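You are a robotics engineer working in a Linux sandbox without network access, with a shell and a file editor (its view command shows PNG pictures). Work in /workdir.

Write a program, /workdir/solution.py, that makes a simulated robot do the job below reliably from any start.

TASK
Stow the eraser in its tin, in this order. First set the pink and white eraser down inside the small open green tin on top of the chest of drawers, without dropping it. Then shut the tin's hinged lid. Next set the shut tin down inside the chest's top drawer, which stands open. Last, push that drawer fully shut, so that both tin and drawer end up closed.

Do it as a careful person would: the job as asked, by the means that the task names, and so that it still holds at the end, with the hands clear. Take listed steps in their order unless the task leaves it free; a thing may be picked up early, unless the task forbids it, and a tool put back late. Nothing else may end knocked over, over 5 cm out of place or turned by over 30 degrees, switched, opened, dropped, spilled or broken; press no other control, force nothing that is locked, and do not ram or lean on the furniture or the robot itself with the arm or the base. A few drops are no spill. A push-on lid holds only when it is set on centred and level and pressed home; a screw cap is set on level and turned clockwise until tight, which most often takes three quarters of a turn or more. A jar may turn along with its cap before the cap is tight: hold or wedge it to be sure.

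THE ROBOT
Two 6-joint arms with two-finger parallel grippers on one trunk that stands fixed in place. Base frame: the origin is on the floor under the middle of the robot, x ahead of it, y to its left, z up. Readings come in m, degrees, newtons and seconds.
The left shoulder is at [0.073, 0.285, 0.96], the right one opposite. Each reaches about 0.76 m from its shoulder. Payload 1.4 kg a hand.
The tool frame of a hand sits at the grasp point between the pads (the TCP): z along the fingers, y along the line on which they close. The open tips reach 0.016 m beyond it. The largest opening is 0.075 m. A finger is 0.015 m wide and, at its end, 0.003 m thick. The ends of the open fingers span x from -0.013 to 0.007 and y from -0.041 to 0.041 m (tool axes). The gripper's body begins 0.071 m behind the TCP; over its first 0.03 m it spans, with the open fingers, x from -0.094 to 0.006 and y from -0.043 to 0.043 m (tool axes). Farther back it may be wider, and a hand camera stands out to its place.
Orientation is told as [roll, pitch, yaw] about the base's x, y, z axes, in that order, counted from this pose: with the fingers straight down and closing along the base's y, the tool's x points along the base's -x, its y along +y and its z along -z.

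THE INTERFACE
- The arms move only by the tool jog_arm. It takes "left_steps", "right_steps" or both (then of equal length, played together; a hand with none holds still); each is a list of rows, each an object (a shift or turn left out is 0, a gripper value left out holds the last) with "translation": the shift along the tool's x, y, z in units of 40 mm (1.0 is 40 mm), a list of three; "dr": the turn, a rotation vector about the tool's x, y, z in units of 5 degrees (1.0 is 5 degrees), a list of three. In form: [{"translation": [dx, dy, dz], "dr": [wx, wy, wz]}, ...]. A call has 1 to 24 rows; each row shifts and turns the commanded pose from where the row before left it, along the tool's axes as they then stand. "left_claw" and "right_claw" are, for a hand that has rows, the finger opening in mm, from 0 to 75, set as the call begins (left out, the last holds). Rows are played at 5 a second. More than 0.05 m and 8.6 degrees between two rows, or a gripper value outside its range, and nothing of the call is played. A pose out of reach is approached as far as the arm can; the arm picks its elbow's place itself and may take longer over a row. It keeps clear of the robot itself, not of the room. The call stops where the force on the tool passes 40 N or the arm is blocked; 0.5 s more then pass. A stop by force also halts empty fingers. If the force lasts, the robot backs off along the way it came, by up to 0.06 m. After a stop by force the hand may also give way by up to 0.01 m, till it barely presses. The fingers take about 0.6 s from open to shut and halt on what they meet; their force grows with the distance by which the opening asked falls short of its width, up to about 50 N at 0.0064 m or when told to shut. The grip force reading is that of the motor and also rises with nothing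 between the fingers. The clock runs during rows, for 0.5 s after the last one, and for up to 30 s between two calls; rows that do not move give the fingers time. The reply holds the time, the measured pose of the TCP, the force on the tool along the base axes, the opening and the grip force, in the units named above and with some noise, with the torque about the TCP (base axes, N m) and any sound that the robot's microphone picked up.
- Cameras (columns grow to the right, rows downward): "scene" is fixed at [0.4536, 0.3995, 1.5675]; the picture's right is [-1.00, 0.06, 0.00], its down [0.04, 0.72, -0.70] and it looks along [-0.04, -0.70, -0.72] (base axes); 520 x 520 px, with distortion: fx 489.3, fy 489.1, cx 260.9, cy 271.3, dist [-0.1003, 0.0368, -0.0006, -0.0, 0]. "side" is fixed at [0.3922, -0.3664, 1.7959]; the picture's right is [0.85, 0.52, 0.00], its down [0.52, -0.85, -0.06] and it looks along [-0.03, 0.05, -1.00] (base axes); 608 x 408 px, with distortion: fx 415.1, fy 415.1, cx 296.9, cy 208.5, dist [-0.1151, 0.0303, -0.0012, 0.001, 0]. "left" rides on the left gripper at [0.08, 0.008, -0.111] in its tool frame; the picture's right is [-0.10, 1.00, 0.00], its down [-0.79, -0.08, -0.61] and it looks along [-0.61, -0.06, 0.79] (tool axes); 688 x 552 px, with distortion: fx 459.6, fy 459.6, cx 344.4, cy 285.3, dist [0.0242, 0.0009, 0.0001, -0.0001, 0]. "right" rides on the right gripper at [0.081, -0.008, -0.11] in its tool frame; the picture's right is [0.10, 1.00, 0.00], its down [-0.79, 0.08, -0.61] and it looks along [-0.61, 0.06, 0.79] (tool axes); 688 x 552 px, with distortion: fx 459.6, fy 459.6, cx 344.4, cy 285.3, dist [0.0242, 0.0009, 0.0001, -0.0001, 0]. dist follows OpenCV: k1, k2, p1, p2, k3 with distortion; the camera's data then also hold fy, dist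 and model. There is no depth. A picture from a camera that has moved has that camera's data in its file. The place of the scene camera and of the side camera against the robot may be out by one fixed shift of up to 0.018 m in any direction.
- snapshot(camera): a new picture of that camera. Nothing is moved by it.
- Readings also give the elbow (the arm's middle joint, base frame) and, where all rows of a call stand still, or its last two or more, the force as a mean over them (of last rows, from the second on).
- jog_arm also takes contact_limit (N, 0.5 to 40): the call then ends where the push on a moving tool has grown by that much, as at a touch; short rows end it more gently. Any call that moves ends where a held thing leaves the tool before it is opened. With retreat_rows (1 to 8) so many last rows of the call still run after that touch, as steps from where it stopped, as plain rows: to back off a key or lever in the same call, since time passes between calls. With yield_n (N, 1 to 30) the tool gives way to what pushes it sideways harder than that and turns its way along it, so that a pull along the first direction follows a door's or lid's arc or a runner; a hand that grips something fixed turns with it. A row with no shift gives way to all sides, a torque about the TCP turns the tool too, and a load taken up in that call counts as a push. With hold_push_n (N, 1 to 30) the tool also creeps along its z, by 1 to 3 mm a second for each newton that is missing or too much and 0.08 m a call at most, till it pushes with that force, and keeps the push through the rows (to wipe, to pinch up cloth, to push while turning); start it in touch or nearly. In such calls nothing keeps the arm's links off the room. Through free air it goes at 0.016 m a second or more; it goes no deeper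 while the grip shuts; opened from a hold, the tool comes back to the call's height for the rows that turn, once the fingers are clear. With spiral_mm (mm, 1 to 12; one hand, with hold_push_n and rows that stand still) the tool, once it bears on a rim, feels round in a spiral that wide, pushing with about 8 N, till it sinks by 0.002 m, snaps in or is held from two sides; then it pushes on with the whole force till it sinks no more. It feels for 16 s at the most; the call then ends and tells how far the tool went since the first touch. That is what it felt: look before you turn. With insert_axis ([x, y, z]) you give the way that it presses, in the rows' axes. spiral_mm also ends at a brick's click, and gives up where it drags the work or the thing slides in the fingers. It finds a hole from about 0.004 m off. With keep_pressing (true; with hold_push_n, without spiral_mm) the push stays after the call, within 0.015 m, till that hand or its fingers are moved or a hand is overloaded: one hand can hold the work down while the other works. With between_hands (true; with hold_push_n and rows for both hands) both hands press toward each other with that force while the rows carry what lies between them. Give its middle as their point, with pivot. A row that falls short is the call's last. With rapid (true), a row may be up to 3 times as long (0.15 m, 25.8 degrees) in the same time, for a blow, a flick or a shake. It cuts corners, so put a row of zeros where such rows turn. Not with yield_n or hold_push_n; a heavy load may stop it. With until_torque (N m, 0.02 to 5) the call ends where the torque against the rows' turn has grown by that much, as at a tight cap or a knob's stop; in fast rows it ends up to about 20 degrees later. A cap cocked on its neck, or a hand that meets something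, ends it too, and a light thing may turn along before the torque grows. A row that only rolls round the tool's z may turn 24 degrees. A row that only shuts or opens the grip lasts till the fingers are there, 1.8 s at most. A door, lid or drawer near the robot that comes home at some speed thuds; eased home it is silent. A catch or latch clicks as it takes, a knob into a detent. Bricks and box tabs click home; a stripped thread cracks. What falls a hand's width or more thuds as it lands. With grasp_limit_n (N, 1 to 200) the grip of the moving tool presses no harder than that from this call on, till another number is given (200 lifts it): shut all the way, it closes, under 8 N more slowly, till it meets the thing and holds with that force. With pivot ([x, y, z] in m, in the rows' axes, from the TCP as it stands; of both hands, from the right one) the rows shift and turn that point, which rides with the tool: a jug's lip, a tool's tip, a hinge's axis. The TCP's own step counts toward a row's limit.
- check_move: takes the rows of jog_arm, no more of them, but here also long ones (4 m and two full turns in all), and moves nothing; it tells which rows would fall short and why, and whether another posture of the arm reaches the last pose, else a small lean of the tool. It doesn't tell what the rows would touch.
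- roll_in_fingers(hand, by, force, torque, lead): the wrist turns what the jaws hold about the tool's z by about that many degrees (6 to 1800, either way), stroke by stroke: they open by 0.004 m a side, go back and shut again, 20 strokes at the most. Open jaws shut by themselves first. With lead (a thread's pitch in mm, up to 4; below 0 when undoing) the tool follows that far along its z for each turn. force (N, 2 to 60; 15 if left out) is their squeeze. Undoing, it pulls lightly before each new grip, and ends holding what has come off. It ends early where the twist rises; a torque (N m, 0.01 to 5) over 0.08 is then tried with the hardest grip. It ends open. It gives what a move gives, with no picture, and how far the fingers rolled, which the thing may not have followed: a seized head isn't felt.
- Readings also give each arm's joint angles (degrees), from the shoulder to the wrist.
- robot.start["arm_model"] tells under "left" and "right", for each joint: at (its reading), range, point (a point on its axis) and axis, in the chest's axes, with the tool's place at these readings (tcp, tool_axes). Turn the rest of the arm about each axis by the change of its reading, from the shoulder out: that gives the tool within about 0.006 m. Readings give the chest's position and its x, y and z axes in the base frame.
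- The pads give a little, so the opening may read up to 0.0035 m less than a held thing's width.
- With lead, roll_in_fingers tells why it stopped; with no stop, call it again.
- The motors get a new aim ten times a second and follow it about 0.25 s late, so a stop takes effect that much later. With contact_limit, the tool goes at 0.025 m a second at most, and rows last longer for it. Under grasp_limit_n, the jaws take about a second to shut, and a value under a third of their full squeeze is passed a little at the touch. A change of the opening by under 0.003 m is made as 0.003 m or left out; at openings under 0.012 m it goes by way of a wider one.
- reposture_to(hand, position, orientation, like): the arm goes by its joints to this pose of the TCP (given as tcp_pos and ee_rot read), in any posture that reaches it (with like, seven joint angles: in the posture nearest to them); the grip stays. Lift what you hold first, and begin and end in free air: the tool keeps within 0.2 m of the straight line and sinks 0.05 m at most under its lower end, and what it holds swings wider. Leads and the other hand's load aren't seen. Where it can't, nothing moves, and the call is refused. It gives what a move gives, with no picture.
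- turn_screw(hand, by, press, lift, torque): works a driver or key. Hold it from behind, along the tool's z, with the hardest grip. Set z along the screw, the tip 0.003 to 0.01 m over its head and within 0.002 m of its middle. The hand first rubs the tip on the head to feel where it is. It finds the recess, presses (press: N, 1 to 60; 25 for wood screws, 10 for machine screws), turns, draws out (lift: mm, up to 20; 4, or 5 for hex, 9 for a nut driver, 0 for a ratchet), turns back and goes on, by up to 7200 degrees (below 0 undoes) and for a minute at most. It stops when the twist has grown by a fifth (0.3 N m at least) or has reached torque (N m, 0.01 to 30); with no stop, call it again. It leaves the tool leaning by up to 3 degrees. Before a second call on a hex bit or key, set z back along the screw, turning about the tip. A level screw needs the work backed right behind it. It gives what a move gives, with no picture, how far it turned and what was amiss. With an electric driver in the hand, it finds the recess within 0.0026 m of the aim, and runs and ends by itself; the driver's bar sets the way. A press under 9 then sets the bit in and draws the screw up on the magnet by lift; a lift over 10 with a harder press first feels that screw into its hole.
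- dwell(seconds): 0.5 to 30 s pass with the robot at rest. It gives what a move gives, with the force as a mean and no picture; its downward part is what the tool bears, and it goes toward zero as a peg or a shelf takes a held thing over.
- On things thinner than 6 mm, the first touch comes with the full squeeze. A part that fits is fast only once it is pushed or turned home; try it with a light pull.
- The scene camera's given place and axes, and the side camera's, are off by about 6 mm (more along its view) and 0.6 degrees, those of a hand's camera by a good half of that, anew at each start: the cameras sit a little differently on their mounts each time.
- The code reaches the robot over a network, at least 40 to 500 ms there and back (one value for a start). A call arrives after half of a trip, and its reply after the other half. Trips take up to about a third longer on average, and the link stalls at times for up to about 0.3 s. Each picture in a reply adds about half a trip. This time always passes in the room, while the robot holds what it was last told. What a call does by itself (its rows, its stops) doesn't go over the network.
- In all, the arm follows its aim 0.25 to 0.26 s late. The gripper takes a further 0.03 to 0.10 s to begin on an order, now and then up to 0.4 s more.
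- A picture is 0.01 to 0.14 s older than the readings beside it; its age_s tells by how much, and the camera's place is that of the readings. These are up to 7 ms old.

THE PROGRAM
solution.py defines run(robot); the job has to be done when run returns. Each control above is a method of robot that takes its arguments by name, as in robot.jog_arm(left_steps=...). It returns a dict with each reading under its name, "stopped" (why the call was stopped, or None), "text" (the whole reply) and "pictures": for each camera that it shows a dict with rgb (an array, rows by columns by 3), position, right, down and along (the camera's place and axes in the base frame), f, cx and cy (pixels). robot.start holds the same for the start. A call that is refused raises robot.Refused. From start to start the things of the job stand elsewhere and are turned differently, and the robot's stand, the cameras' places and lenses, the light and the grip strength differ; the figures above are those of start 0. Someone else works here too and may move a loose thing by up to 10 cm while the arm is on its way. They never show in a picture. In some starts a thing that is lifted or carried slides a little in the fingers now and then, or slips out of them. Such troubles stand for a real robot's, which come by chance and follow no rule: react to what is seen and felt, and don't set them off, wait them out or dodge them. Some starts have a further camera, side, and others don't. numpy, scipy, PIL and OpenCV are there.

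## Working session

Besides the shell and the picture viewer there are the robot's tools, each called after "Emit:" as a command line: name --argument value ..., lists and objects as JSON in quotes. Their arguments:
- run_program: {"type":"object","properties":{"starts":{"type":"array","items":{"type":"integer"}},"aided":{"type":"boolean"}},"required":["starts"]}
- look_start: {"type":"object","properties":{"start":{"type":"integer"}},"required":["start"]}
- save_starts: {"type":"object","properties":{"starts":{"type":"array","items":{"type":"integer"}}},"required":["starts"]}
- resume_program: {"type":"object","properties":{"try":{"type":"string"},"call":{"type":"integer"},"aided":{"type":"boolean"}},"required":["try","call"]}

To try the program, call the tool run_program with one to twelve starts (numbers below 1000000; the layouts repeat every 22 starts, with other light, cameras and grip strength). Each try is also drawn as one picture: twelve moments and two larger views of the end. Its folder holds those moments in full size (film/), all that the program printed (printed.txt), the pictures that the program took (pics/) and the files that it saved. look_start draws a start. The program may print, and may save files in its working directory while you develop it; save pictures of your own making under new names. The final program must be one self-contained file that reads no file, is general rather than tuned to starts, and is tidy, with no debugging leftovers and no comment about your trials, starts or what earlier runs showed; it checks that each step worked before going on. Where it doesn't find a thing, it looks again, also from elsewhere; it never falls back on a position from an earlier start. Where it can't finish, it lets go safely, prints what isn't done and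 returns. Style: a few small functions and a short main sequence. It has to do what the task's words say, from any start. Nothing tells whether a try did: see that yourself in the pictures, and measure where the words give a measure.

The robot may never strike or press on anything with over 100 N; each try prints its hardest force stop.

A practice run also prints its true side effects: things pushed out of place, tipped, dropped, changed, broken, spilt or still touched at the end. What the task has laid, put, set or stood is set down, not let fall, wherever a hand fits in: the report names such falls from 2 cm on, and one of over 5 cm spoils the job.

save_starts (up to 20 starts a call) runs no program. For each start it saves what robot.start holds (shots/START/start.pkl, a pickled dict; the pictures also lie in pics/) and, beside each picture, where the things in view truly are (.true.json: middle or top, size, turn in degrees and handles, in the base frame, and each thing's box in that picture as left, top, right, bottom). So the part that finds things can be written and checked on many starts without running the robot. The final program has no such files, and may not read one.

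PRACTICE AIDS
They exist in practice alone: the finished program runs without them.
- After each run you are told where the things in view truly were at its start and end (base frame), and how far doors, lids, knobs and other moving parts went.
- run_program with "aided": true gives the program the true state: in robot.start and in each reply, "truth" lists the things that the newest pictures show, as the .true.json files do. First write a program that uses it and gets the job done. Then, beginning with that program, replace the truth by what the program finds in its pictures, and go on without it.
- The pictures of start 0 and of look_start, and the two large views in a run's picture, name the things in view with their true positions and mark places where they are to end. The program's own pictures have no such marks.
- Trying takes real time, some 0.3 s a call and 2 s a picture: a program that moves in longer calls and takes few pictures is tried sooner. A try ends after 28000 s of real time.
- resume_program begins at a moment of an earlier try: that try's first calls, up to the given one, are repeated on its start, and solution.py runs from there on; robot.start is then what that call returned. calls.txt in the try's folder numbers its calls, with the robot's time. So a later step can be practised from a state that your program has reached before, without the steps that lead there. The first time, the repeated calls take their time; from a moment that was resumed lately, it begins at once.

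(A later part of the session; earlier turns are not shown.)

Emit:
run_program --starts '[268,269,270,271,272,273,274,275,276,277]'

```text
start 268: the program ran to its end; ended at 201 s after 113 calls; force stops 0; side effects: none; picture: runs/038_start268/film.png
truly, at the start (base frame, m): eraser middle [0.464, -0.478, 0.806], turned 16.0 degrees; mint tin top [0.578, -0.429, 0.802], turned -30.0 degrees; mint tin lid middle [0.602, -0.401, 0.849], turned to 105.0 degrees (shut 0.0, open 105.0); mint tin middle [0.578, -0.429, 0.813], turned -40.0 degrees; top chest drawer inside top [0.571, -0.26, 0.653], turned -135.0 degrees; top chest drawer middle [0.528, -0.217, 0.679], slid to 0.17 (shut 0.0, open 0.343)
truly, at the end (base frame, m): eraser middle [0.543, -0.37, 0.663], turned 44.0 degrees; mint tin top [0.542, -0.374, 0.654], turned 55.0 degrees; mint tin lid middle [0.542, -0.374, 0.683], turned to -0.0 degrees (shut 0.0, open 105.0); mint tin middle [0.542, -0.374, 0.666], turned 45.0 degrees; top chest drawer middle [0.649, -0.337, 0.679], slid to -0.0 (shut 0.0, open 0.343); face towel middle [0.707, -0.296, 0.803], its own corners [[0.912, -0.292, 0.803], [0.711, -0.1, 0.806], [0.51, -0.3, 0.803], [0.716, -0.491, 0.803]], 100% lying open; wash bowl middle [0.82, -0.064, 0.83], turned 135.0 degrees; hairbrush middle [0.827, -0.247, 0.673], turned -135.0 degrees; stapler middle [0.693, -0.552, 0.816], turned 145.0 degrees; second chest drawer middle [0.648, -0.337, 0.515], slid to 0.0 (shut 0.0, open 0.343); stapler arm middle [0.692, -0.551, 0.841], turned to -0.0 degrees (shut 0.0, open 9.0)
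truly, parts that move: mint tin lid turns from 0 (shut) to 105 (open) degrees: 105 at the start, -0 to 105 on the way, -0 at the end; top chest drawer slides from 0 (shut) to 343 (open) mm: 170 at the start, 0 to 170 on the way, -0 at the end; stapler arm turns from 0 (shut) to 9 (open) degrees: -0 at the start, -0 to -0 on the way, -0 at the end; second chest drawer slides from 0 (shut) to 343 (open) mm: 0 at the start, 0 to 0 on the way, 0 at the end; third chest drawer slides from 0 (shut) to 343 (open) mm: 0 at the start, 0 to 0 on the way, 0 at the end
Done: the eraser is in the shut tin, and the tin in the shut drawer.

start 269: the program ran to its end; ended at 188 s after 106 calls; force stops 0; side effects: none; picture: runs/038_start269/film.png
truly, at the start (base frame, m): eraser middle [0.272, -0.674, 0.806], turned -82.0 degrees; mint tin top [0.233, -0.501, 0.802], turned 80.0 degrees; mint tin lid middle [0.2, -0.488, 0.849], turned to 105.0 degrees (shut 0.0, open 105.0); mint tin middle [0.233, -0.501, 0.813], turned 70.0 degrees; top chest drawer inside top [0.429, -0.33, 0.653], turned -135.0 degrees; top chest drawer middle [0.387, -0.288, 0.679], slid to 0.17 (shut 0.0, open 0.343); mug middle [0.431, -0.742, 0.847], turned 165.0 degrees; stapler middle [0.552, -0.622, 0.816], turned 145.0 degrees; stapler arm middle [0.55, -0.621, 0.841], turned to -0.0 degrees (shut 0.0, open 9.0); wash bowl middle [0.679, -0.134, 0.83], turned 135.0 degrees
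truly, at the end (base frame, m): eraser middle [0.435, -0.406, 0.663], turned 45.0 degrees; mint tin top [0.435, -0.406, 0.654], turned 55.0 degrees; mint tin lid middle [0.435, -0.406, 0.683], turned to -0.0 degrees (shut 0.0, open 105.0); mint tin middle [0.435, -0.406, 0.666], turned 45.0 degrees; top chest drawer middle [0.507, -0.408, 0.679], slid to -0.0 (shut 0.0, open 0.343); face towel middle [0.566, -0.367, 0.803], its own corners [[0.771, -0.362, 0.803], [0.57, -0.171, 0.806], [0.369, -0.371, 0.803], [0.575, -0.562, 0.803]], 100% lying open; wash bowl middle [0.679, -0.134, 0.83], turned 135.0 degrees; hairbrush middle [0.685, -0.317, 0.673], turned -135.0 degrees; second chest drawer middle [0.507, -0.408, 0.515], slid to 0.0 (shut 0.0, open 0.343); stapler middle [0.552, -0.622, 0.816], turned 145.0 degrees; paint box middle [0.82, -0.325, 0.808], turned -135.0 degrees; stapler arm middle [0.55, -0.621, 0.841], turned to -0.0 degrees (shut 0.0, open 9.0)
truly, parts that move: mint tin lid turns from 0 (shut) to 105 (open) degrees: 105 at the start, -0 to 105 on the way, -0 at the end; top chest drawer slides from 0 (shut) to 343 (open) mm: 170 at the start, 0 to 170 on the way, -0 at the end; stapler arm turns from 0 (shut) to 9 (open) degrees: -0 at the start, -0 to -0 on the way, -0 at the end; second chest drawer slides from 0 (shut) to 343 (open) mm: 0 at the start, 0 to 0 on the way, 0 at the end
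Done: the eraser is in the shut tin, and the tin in the shut drawer.

start 270: the program ran to its end; ended at 184 s after 103 calls; force stops 0; side effects: none; picture: runs/038_start270/film.png
truly, at the start (base frame, m): eraser middle [0.354, -0.647, 0.806], turned -16.0 degrees; mint tin top [0.491, -0.533, 0.802], turned 139.0 degrees; mint tin lid middle [0.463, -0.556, 0.849], turned to 105.0 degrees (shut 0.0, open 105.0); mint tin middle [0.491, -0.533, 0.813], turned 129.0 degrees; top chest drawer inside top [0.571, -0.33, 0.653], turned -135.0 degrees; top chest drawer middle [0.528, -0.288, 0.679], slid to 0.17 (shut 0.0, open 0.343)
truly, at the end (base frame, m): eraser middle [0.54, -0.443, 0.663], turned 46.0 degrees; mint tin top [0.539, -0.444, 0.654], turned -125.0 degrees; mint tin lid middle [0.539, -0.444, 0.683], turned to -0.0 degrees (shut 0.0, open 105.0); mint tin middle [0.539, -0.444, 0.666], turned -135.0 degrees; top chest drawer middle [0.649, -0.408, 0.679], slid to -0.0 (shut 0.0, open 0.343); face towel middle [0.707, -0.367, 0.803], its own corners [[0.912, -0.362, 0.803], [0.711, -0.171, 0.806], [0.51, -0.371, 0.803], [0.716, -0.562, 0.803]], 100% lying open; wash bowl middle [0.82, -0.134, 0.83], turned 135.0 degrees; hairbrush middle [0.827, -0.318, 0.673], turned -135.0 degrees; stapler middle [0.693, -0.622, 0.816], turned 145.0 degrees; second chest drawer middle [0.648, -0.408, 0.515], slid to 0.0 (shut 0.0, open 0.343); stapler arm middle [0.692, -0.621, 0.841], turned to -0.0 degrees (shut 0.0, open 9.0)
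truly, parts that move: mint tin lid turns from 0 (shut) to 105 (open) degrees: 105 at the start, -0 to 105 on the way, -0 at the end; top chest drawer slides from 0 (shut) to 343 (open) mm: 170 at the start, 0 to 170 on the way, -0 at the end; stapler arm turns from 0 (shut) to 9 (open) degrees: -0 at the start, -0 to -0 on the way, -0 at the end; third chest drawer slides from 0 (shut) to 343 (open) mm: 0 at the start, 0 to 0 on the way, 0 at the end; second chest drawer slides from 0 (shut) to 343 (open) mm: 0 at the start, 0 to 0 on the way, 0 at the end
Done: the eraser is in the shut tin, and the tin in the shut drawer.

start 271: the program ran to its end; ended at 199 s after 110 calls; force stops 0; side effects: none; picture: runs/038_start271/film.png
truly, at the start (base frame, m): eraser middle [0.621, -0.328, 0.806], turned -126.0 degrees; mint tin top [0.517, -0.232, 0.802], turned 7.0 degrees; mint tin lid middle [0.519, -0.196, 0.849], turned to 105.0 degrees (shut 0.0, open 105.0); mint tin middle [0.517, -0.232, 0.813], turned -3.0 degrees; top chest drawer inside top [0.537, -0.03, 0.653], turned -90.0 degrees; top chest drawer middle [0.477, -0.03, 0.679], slid to 0.17 (shut 0.0, open 0.343); wash bowl middle [0.575, 0.285, 0.83], turned 180.0 degrees
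truly, at the end (base frame, m): eraser middle [0.597, -0.122, 0.663], turned -90.0 degrees; mint tin lid middle [0.598, -0.127, 0.683], turned to -0.0 degrees (shut 0.0, open 105.0); mint tin middle [0.598, -0.127, 0.666], turned -89.0 degrees; top chest drawer middle [0.647, -0.03, 0.679], slid to -0.0 (shut 0.0, open 0.343); face towel middle [0.66, 0.04, 0.803], its own corners [[0.801, 0.188, 0.803], [0.524, 0.182, 0.806], [0.523, -0.101, 0.803], [0.804, -0.091, 0.803]], 100% lying open; wash bowl middle [0.575, 0.285, 0.83], turned 180.0 degrees; hairbrush middle [0.709, 0.16, 0.673], turned -90.0 degrees; stapler middle [0.83, -0.15, 0.816], turned -170.0 degrees; second chest drawer middle [0.647, -0.03, 0.515], slid to 0.0 (shut 0.0, open 0.343); stapler arm middle [0.829, -0.151, 0.841], turned to -0.0 degrees (shut 0.0, open 9.0)
truly, parts that move: mint tin lid turns from 0 (shut) to 105 (open) degrees: 105 at the start, -0 to 105 on the way, -0 at the end; top chest drawer slides from 0 (shut) to 343 (open) mm: 170 at the start, 0 to 170 on the way, -0 at the end; stapler arm turns from 0 (shut) to 9 (open) degrees: -0 at the start, -0 to -0 on the way, -0 at the end; second chest drawer slides from 0 (shut) to 343 (open) mm: 0 at the start, 0 to 0 on the way, 0 at the end; third chest drawer slides from 0 (shut) to 343 (open) mm: 0 at the start, 0 to 0 on the way, 0 at the end
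Done: the eraser is in the shut tin, and the tin in the shut drawer.

start 272: the program ran to its end; ended at 207 s after 116 calls; force stops 0; side effects: none; picture: runs/038_start272/film.png
truly, at the start (base frame, m): eraser middle [0.539, -0.257, 0.806], turned 49.0 degrees; mint tin top [0.533, -0.143, 0.802], turned 173.0 degrees; mint tin lid middle [0.522, -0.178, 0.849], turned to 105.0 degrees (shut 0.0, open 105.0); mint tin middle [0.533, -0.143, 0.813], turned 163.0 degrees; top chest drawer inside top [0.537, -0.03, 0.653], turned -90.0 degrees; top chest drawer middle [0.477, -0.03, 0.679], slid to 0.17 (shut 0.0, open 0.343); wash bowl middle [0.575, 0.285, 0.83], turned 180.0 degrees; hairbrush middle [0.538, 0.16, 0.673], turned -90.0 degrees; face towel middle [0.66, 0.04, 0.803], its own corners [[0.801, 0.188, 0.803], [0.524, 0.182, 0.806], [0.523, -0.101, 0.803], [0.804, -0.091, 0.803]], 100% lying open
truly, at the end (base frame, m): eraser middle [0.597, -0.129, 0.663], turned -88.0 degrees; mint tin lid middle [0.599, -0.13, 0.683], turned to -0.0 degrees (shut 0.0, open 105.0); mint tin middle [0.599, -0.13, 0.666], turned 91.0 degrees; top chest drawer middle [0.647, -0.03, 0.679], slid to -0.0 (shut 0.0, open 0.343); face towel middle [0.66, 0.04, 0.803], its own corners [[0.801, 0.188, 0.803], [0.524, 0.182, 0.806], [0.523, -0.101, 0.803], [0.804, -0.091, 0.803]], 100% lying open; wash bowl middle [0.575, 0.285, 0.83], turned 180.0 degrees; hairbrush middle [0.709, 0.16, 0.673], turned -90.0 degrees; stapler middle [0.83, -0.15, 0.816], turned -170.0 degrees; second chest drawer middle [0.647, -0.03, 0.515], slid to 0.0 (shut 0.0, open 0.343); stapler arm middle [0.829, -0.151, 0.841], turned to -0.0 degrees (shut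 0.0, open 9.0)
truly, parts that move: mint tin lid turns from 0 (shut) to 105 (open) degrees: 105 at the start, -0 to 105 on the way, -0 at the end; top chest drawer slides from 0 (shut) to 343 (open) mm: 170 at the start, 0 to 170 on the way, -0 at the end; stapler arm turns from 0 (shut) to 9 (open) degrees: -0 at the start, -0 to -0 on the way, -0 at the end; second chest drawer slides from 0 (shut) to 343 (open) mm: 0 at the start, 0 to 0 on the way, 0 at the end
Done: the eraser is in the shut tin, and the tin in the shut drawer.

start 273: the program ran to its end; ended at 191 s after 103 calls; force stops 0; side effects: none; picture: runs/038_start273/film.png
truly, at the start (base frame, m): eraser middle [0.313, -0.6, 0.806], turned -99.0 degrees; mint tin top [0.411, -0.373, 0.802], turned -106.0 degrees; mint tin lid middle [0.443, -0.388, 0.849], turned to 105.0 degrees (shut 0.0, open 105.0); mint tin middle [0.411, -0.373, 0.813], turned -116.0 degrees; top chest drawer inside top [0.5, -0.26, 0.653], turned -135.0 degrees; top chest drawer middle [0.458, -0.217, 0.679], slid to 0.17 (shut 0.0, open 0.343); face towel middle [0.636, -0.296, 0.803], its own corners [[0.841, -0.292, 0.803], [0.64, -0.1, 0.806], [0.44, -0.3, 0.803], [0.646, -0.491, 0.803]], 100% lying open
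truly, at the end (base frame, m): eraser middle [0.47, -0.372, 0.663], turned -134.0 degrees; mint tin top [0.469, -0.371, 0.654], turned -124.0 degrees; mint tin lid middle [0.469, -0.371, 0.683], turned to -0.0 degrees (shut 0.0, open 105.0); mint tin middle [0.469, -0.371, 0.666], turned -134.0 degrees; top chest drawer middle [0.578, -0.337, 0.679], slid to -0.0 (shut 0.0, open 0.343); face towel middle [0.636, -0.296, 0.803], its own corners [[0.841, -0.292, 0.803], [0.64, -0.1, 0.806], [0.44, -0.3, 0.803], [0.646, -0.491, 0.803]], 100% lying open; wash bowl middle [0.75, -0.064, 0.83], turned 135.0 degrees; hairbrush middle [0.756, -0.247, 0.673], turned -135.0 degrees; stapler middle [0.622, -0.552, 0.816], turned 145.0 degrees; second chest drawer middle [0.577, -0.337, 0.515], slid to 0.0 (shut 0.0, open 0.343); stapler arm middle [0.621, -0.551, 0.841], turned to -0.0 degrees (shut 0.0, open 9.0)
truly, parts that move: mint tin lid turns from 0 (shut) to 105 (open) degrees: 105 at the start, -0 to 105 on the way, -0 at the end; top chest drawer slides from 0 (shut) to 343 (open) mm: 170 at the start, 0 to 170 on the way, -0 at the end; stapler arm turns from 0 (shut) to 9 (open) degrees: -0 at the start, -0 to -0 on the way, -0 at the end; second chest drawer slides from 0 (shut) to 343 (open) mm: 0 at the start, 0 to 0 on the way, 0 at the end; third chest drawer slides from 0 (shut) to 343 (open) mm: 0 at the start, 0 to 0 on the way, 0 at the end
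Done: the eraser is in the shut tin, and the tin in the shut drawer.

start 274: the program ran to its end; ended at 188 s after 102 calls; force stops 0; side effects: none; picture: runs/038_start274/film.png
truly, at the start (base frame, m): eraser middle [0.525, -0.379, 0.806], turned 107.0 degrees; mint tin top [0.548, -0.201, 0.802], turned 20.0 degrees; mint tin lid middle [0.542, -0.166, 0.849], turned to 105.0 degrees (shut 0.0, open 105.0); mint tin middle [0.548, -0.201, 0.813], turned 10.0 degrees; top chest drawer inside top [0.537, -0.03, 0.653], turned -90.0 degrees; top chest drawer middle [0.477, -0.03, 0.679], slid to 0.17 (shut 0.0, open 0.343); wash bowl middle [0.575, 0.285, 0.83], turned 180.0 degrees; hairbrush middle [0.538, 0.16, 0.673], turned -90.0 degrees; face towel middle [0.66, 0.04, 0.803], its own corners [[0.801, 0.188, 0.803], [0.524, 0.182, 0.806], [0.523, -0.101, 0.803], [0.804, -0.091, 0.803]], 100% lying open
truly, at the end (base frame, m): eraser middle [0.591, -0.131, 0.663], turned -89.0 degrees; mint tin lid middle [0.593, -0.133, 0.683], turned to -0.0 degrees (shut 0.0, open 105.0); mint tin middle [0.593, -0.133, 0.666], turned 90.0 degrees; top chest drawer middle [0.647, -0.03, 0.679], slid to -0.0 (shut 0.0, open 0.343); face towel middle [0.66, 0.04, 0.803], its own corners [[0.801, 0.188, 0.803], [0.524, 0.182, 0.806], [0.523, -0.101, 0.803], [0.804, -0.091, 0.803]], 100% lying open; wash bowl middle [0.575, 0.285, 0.83], turned 180.0 degrees; hairbrush middle [0.709, 0.16, 0.673], turned -90.0 degrees; stapler middle [0.83, -0.15, 0.816], turned -170.0 degrees; second chest drawer middle [0.647, -0.03, 0.515], slid to 0.0 (shut 0.0, open 0.343); stapler arm middle [0.829, -0.151, 0.841], turned to -0.0 degrees (shut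 0.0, open 9.0)
truly, parts that move: mint tin lid turns from 0 (shut) to 105 (open) degrees: 105 at the start, -0 to 105 on the way, -0 at the end; top chest drawer slides from 0 (shut) to 343 (open) mm: 170 at the start, 0 to 170 on the way, -0 at the end; stapler arm turns from 0 (shut) to 9 (open) degrees: -0 at the start, -0 to -0 on the way, -0 at the end; second chest drawer slides from 0 (shut) to 343 (open) mm: 0 at the start, 0 to 0 on the way, 0 at the end; third chest drawer slides from 0 (shut) to 343 (open) mm: 0 at the start, 0 to 0 on the way, 0 at the end
Done: the eraser is in the shut tin, and the tin in the shut drawer.

start 275: the program ran to its end; ended at 206 s after 102 calls; force stops 0; side effects: none; picture: runs/038_start275/film.png
truly, at the start (base frame, m): eraser middle [0.28, -0.628, 0.806], turned -147.0 degrees; mint tin top [0.487, -0.489, 0.802], turned 174.0 degrees; mint tin lid middle [0.477, -0.523, 0.849], turned to 105.0 degrees (shut 0.0, open 105.0); mint tin middle [0.487, -0.489, 0.813], turned 164.0 degrees; top chest drawer inside top [0.5, -0.33, 0.653], turned -135.0 degrees; top chest drawer middle [0.458, -0.288, 0.679], slid to 0.17 (shut 0.0, open 0.343); mug middle [0.502, -0.742, 0.847], turned 165.0 degrees
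truly, at the end (base frame, m): eraser middle [0.475, -0.437, 0.663], turned 45.0 degrees; mint tin lid middle [0.472, -0.442, 0.683], turned to -0.0 degrees (shut 0.0, open 105.0); mint tin middle [0.472, -0.442, 0.666], turned -135.0 degrees; top chest drawer middle [0.578, -0.408, 0.679], slid to -0.0 (shut 0.0, open 0.343); face towel middle [0.636, -0.367, 0.803], its own corners [[0.841, -0.362, 0.803], [0.64, -0.171, 0.806], [0.44, -0.371, 0.803], [0.646, -0.562, 0.803]], 100% lying open; wash bowl middle [0.75, -0.134, 0.83], turned 135.0 degrees; hairbrush middle [0.756, -0.318, 0.673], turned -135.0 degrees; stapler middle [0.622, -0.622, 0.816], turned 145.0 degrees; second chest drawer middle [0.577, -0.408, 0.515], slid to 0.0 (shut 0.0, open 0.343); stapler arm middle [0.621, -0.621, 0.841], turned to -0.0 degrees (shut 0.0, open 9.0)
truly, parts that move: mint tin lid turns from 0 (shut) to 105 (open) degrees: 105 at the start, -0 to 105 on the way, -0 at the end; top chest drawer slides from 0 (shut) to 343 (open) mm: 170 at the start, 0 to 170 on the way, -0 at the end; stapler arm turns from 0 (shut) to 9 (open) degrees: -0 at the start, -0 to -0 on the way, -0 at the end; second chest drawer slides from 0 (shut) to 343 (open) mm: 0 at the start, 0 to 0 on the way, 0 at the end; third chest drawer slides from 0 (shut) to 343 (open) mm: 0 at the start, 0 to 0 on the way, 0 at the end
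Done: the eraser is in the shut tin, and the tin in the shut drawer.

start 276: the program ran to its end; ended at 210 s after 104 calls; force stops 0; side effects: none; picture: runs/038_start276/film.png
truly, at the start (base frame, m): eraser middle [0.547, -0.576, 0.806], turned 68.0 degrees; mint tin top [0.515, -0.475, 0.802], turned -68.0 degrees; mint tin lid middle [0.55, -0.468, 0.849], turned to 105.0 degrees (shut 0.0, open 105.0); mint tin middle [0.515, -0.475, 0.813], turned -78.0 degrees; top chest drawer inside top [0.571, -0.33, 0.653], turned -135.0 degrees; top chest drawer middle [0.528, -0.288, 0.679], slid to 0.17 (shut 0.0, open 0.343)
truly, at the end (base frame, m): eraser middle [0.538, -0.444, 0.663], turned -135.0 degrees; mint tin top [0.539, -0.442, 0.654], turned 55.0 degrees; mint tin lid middle [0.539, -0.442, 0.683], turned to -0.0 degrees (shut 0.0, open 105.0); mint tin middle [0.539, -0.442, 0.666], turned 45.0 degrees; top chest drawer middle [0.649, -0.408, 0.679], slid to -0.0 (shut 0.0, open 0.343); face towel middle [0.707, -0.367, 0.803], its own corners [[0.912, -0.362, 0.803], [0.711, -0.171, 0.806], [0.51, -0.371, 0.803], [0.716, -0.562, 0.803]], 100% lying open; wash bowl middle [0.82, -0.134, 0.83], turned 135.0 degrees; hairbrush middle [0.827, -0.318, 0.673], turned -135.0 degrees; stapler middle [0.693, -0.622, 0.816], turned 145.0 degrees; second chest drawer middle [0.648, -0.408, 0.515], slid to 0.0 (shut 0.0, open 0.343); stapler arm middle [0.692, -0.621, 0.841], turned to -0.0 degrees (shut 0.0, open 9.0)
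truly, parts that move: mint tin lid turns from 0 (shut) to 105 (open) degrees: 105 at the start, -0 to 105 on the way, -0 at the end; top chest drawer slides from 0 (shut) to 343 (open) mm: 170 at the start, 0 to 170 on the way, -0 at the end; stapler arm turns from 0 (shut) to 9 (open) degrees: -0 at the start, -0 to -0 on the way, -0 at the end; second chest drawer slides from 0 (shut) to 343 (open) mm: 0 at the start, 0 to 0 on the way, 0 at the end; third chest drawer slides from 0 (shut) to 343 (open) mm: 0 at the start, 0 to 0 on the way, 0 at the end
Done: the eraser is in the shut tin, and the tin in the shut drawer.

start 277: the program ran to its end; ended at 210 s after 109 calls; force stops 0; side effects: none; picture: runs/038_start277/film.png
truly, at the start (base frame, m): eraser middle [0.342, -0.583, 0.806], turned 43.0 degrees; mint tin top [0.448, -0.613, 0.802], turned 95.0 degrees; mint tin lid middle [0.412, -0.61, 0.849], turned to 105.0 degrees (shut 0.0, open 105.0); mint tin middle [0.448, -0.613, 0.813], turned 85.0 degrees; top chest drawer inside top [0.5, -0.401, 0.653], turned -135.0 degrees; top chest drawer middle [0.458, -0.359, 0.679], slid to 0.17 (shut 0.0, open 0.343)
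truly, at the end (base frame, m): eraser middle [0.466, -0.515, 0.663], turned -134.0 degrees; mint tin lid middle [0.467, -0.514, 0.683], turned to -0.0 degrees (shut 0.0, open 105.0); mint tin middle [0.467, -0.514, 0.666], turned -135.0 degrees; top chest drawer middle [0.578, -0.479, 0.679], slid to -0.0 (shut 0.0, open 0.343); face towel middle [0.636, -0.438, 0.803], its own corners [[0.841, -0.433, 0.803], [0.64, -0.241, 0.806], [0.44, -0.441, 0.803], [0.646, -0.633, 0.803]], 100% lying open; wash bowl middle [0.75, -0.205, 0.83], turned 135.0 degrees; hairbrush middle [0.756, -0.388, 0.673], turned -135.0 degrees; stapler middle [0.622, -0.693, 0.816], turned 145.0 degrees; second chest drawer middle [0.577, -0.478, 0.515], slid to 0.0 (shut 0.0, open 0.343); stapler arm middle [0.621, -0.692, 0.841], turned to -0.0 degrees (shut 0.0, open 9.0)
truly, parts that move: mint tin lid turns from 0 (shut) to 105 (open) degrees: 105 at the start, -0 to 105 on the way, -0 at the end; top chest drawer slides from 0 (shut) to 343 (open) mm: 170 at the start, 0 to 170 on the way, -0 at the end; stapler arm turns from 0 (shut) to 9 (open) degrees: -0 at the start, -0 to -0 on the way, -0 at the end; second chest drawer slides from 0 (shut) to 343 (open) mm: 0 at the start, 0 to 0 on the way, 0 at the end; third chest drawer slides from 0 (shut) to 343 (open) mm: 0 at the start, 0 to 0 on the way, 0 at the end
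Done: the eraser is in the shut tin, and the tin in the shut drawer.
```

```bash
cd /workdir; ls runs/037_start260/pics | grep png | tr '\n' ' '; python - <<'E'
import cv2,numpy as np,glob
fs=sorted(glob.glob('runs/037_start260/pics/*_right.png'))[4:16]
ims=[]
for f in fs:
    im=cv2.resize(np.clip(cv2.imread(f)*1.3,0,255).astype(np.uint8),None,fx=.45,fy=.45); cv2.putText(im,f[-13:-10],(5,20),0,.7,(0,255,255),2); ims.append(im)
while len(ims)%4: ims.append(ims[0]*0)
cv2.imwrite('/tmp/m.png',np.vstack([np.hstack(ims[i:i+4]) for i in range(0,len(ims),4)]))
E
```

```text
000_left.png 000_right.png 000_scene.png 000_side.png 001_scene.png 002_side.png 006_right.png 007_scene.png 008_side.png 012_right.png 013_scene.png 014_side.png 018_right.png 022_right.png 026_right.png 027_scene.png 028_side.png 034_right.png 038_right.png 039_scene.png 040_side.png 041_scene.png 042_side.png 046_right.png 050_right.png 058_right.png 062_right.png 065_right.png 073_right.png 080_right.png 091_right.png 094_right.png 100_right.png 103_right.png 110_right.png 115_right.png 118_right.png 121_right.png 129_right.png 
```

View /tmp/m.png

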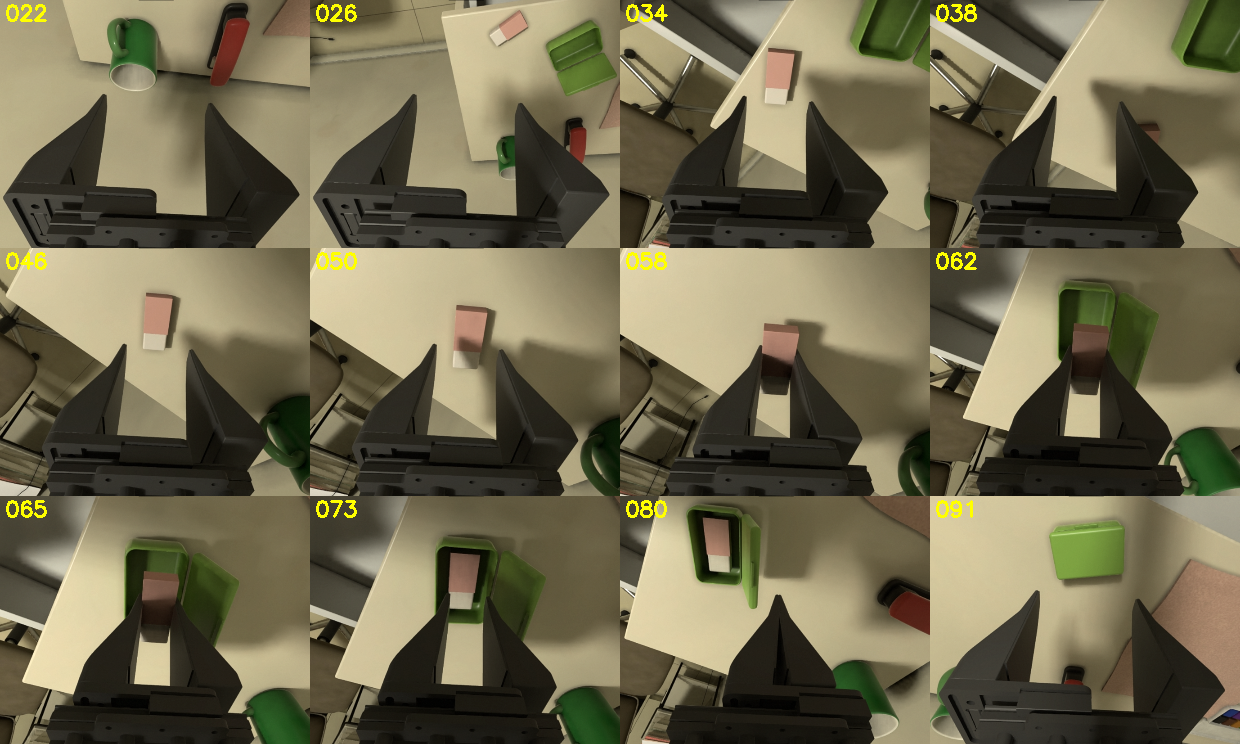

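View /workdir/runs/038_start277/film.png

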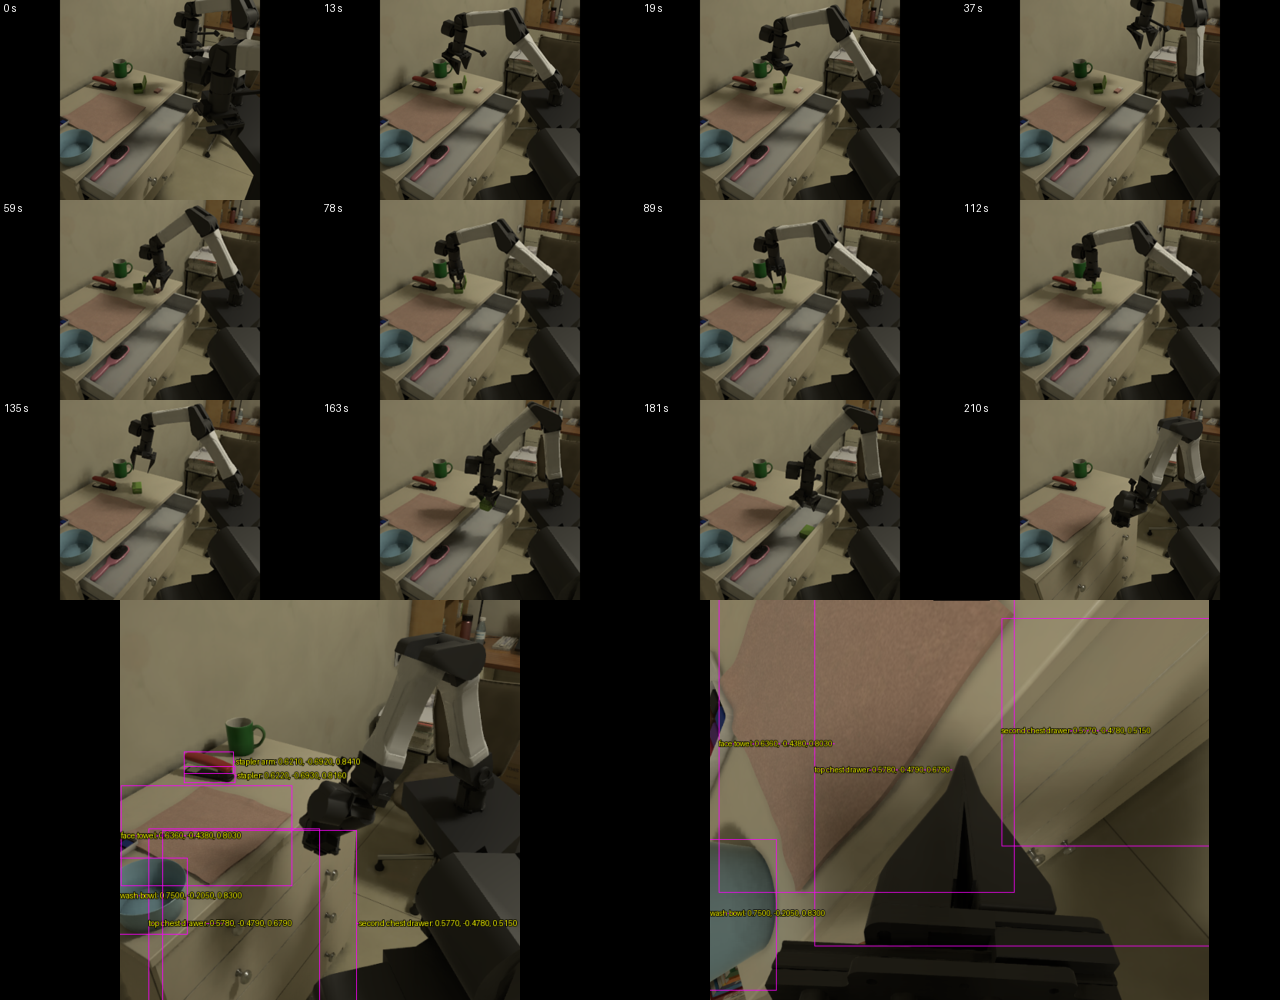

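```bash
cd /workdir; md5sum solution.py dev/sol.py; grep -c "DEV HOOKS" solution.py; grep -n -i "trial\|start [0-9]\|earlier run\|debug" solution.py; cat runs/03[78]_start*/printed.txt | sort | uniq -c; grep -h "TEXT" runs/035_start*/log.txt | sort | uniq -c
```

```text
5cd568f517e561f725e515d6b0c33324  solution.py
5cd568f517e561f725e515d6b0c33324  dev/sol.py
0
     20 Done: the eraser is in the shut tin, and the tin in the shut drawer.
      2 Not done: set the eraser down in the tin, shut the lid, set the tin down in the drawer, push the drawer shut
     16 Trying again: the arm finds no way to grip the eraser
      1 Trying again: the eraser is not where it was
      1 Trying again: the tin is not to be seen
      6    TEXT heard: click
      6    TEXT heard: thud
```

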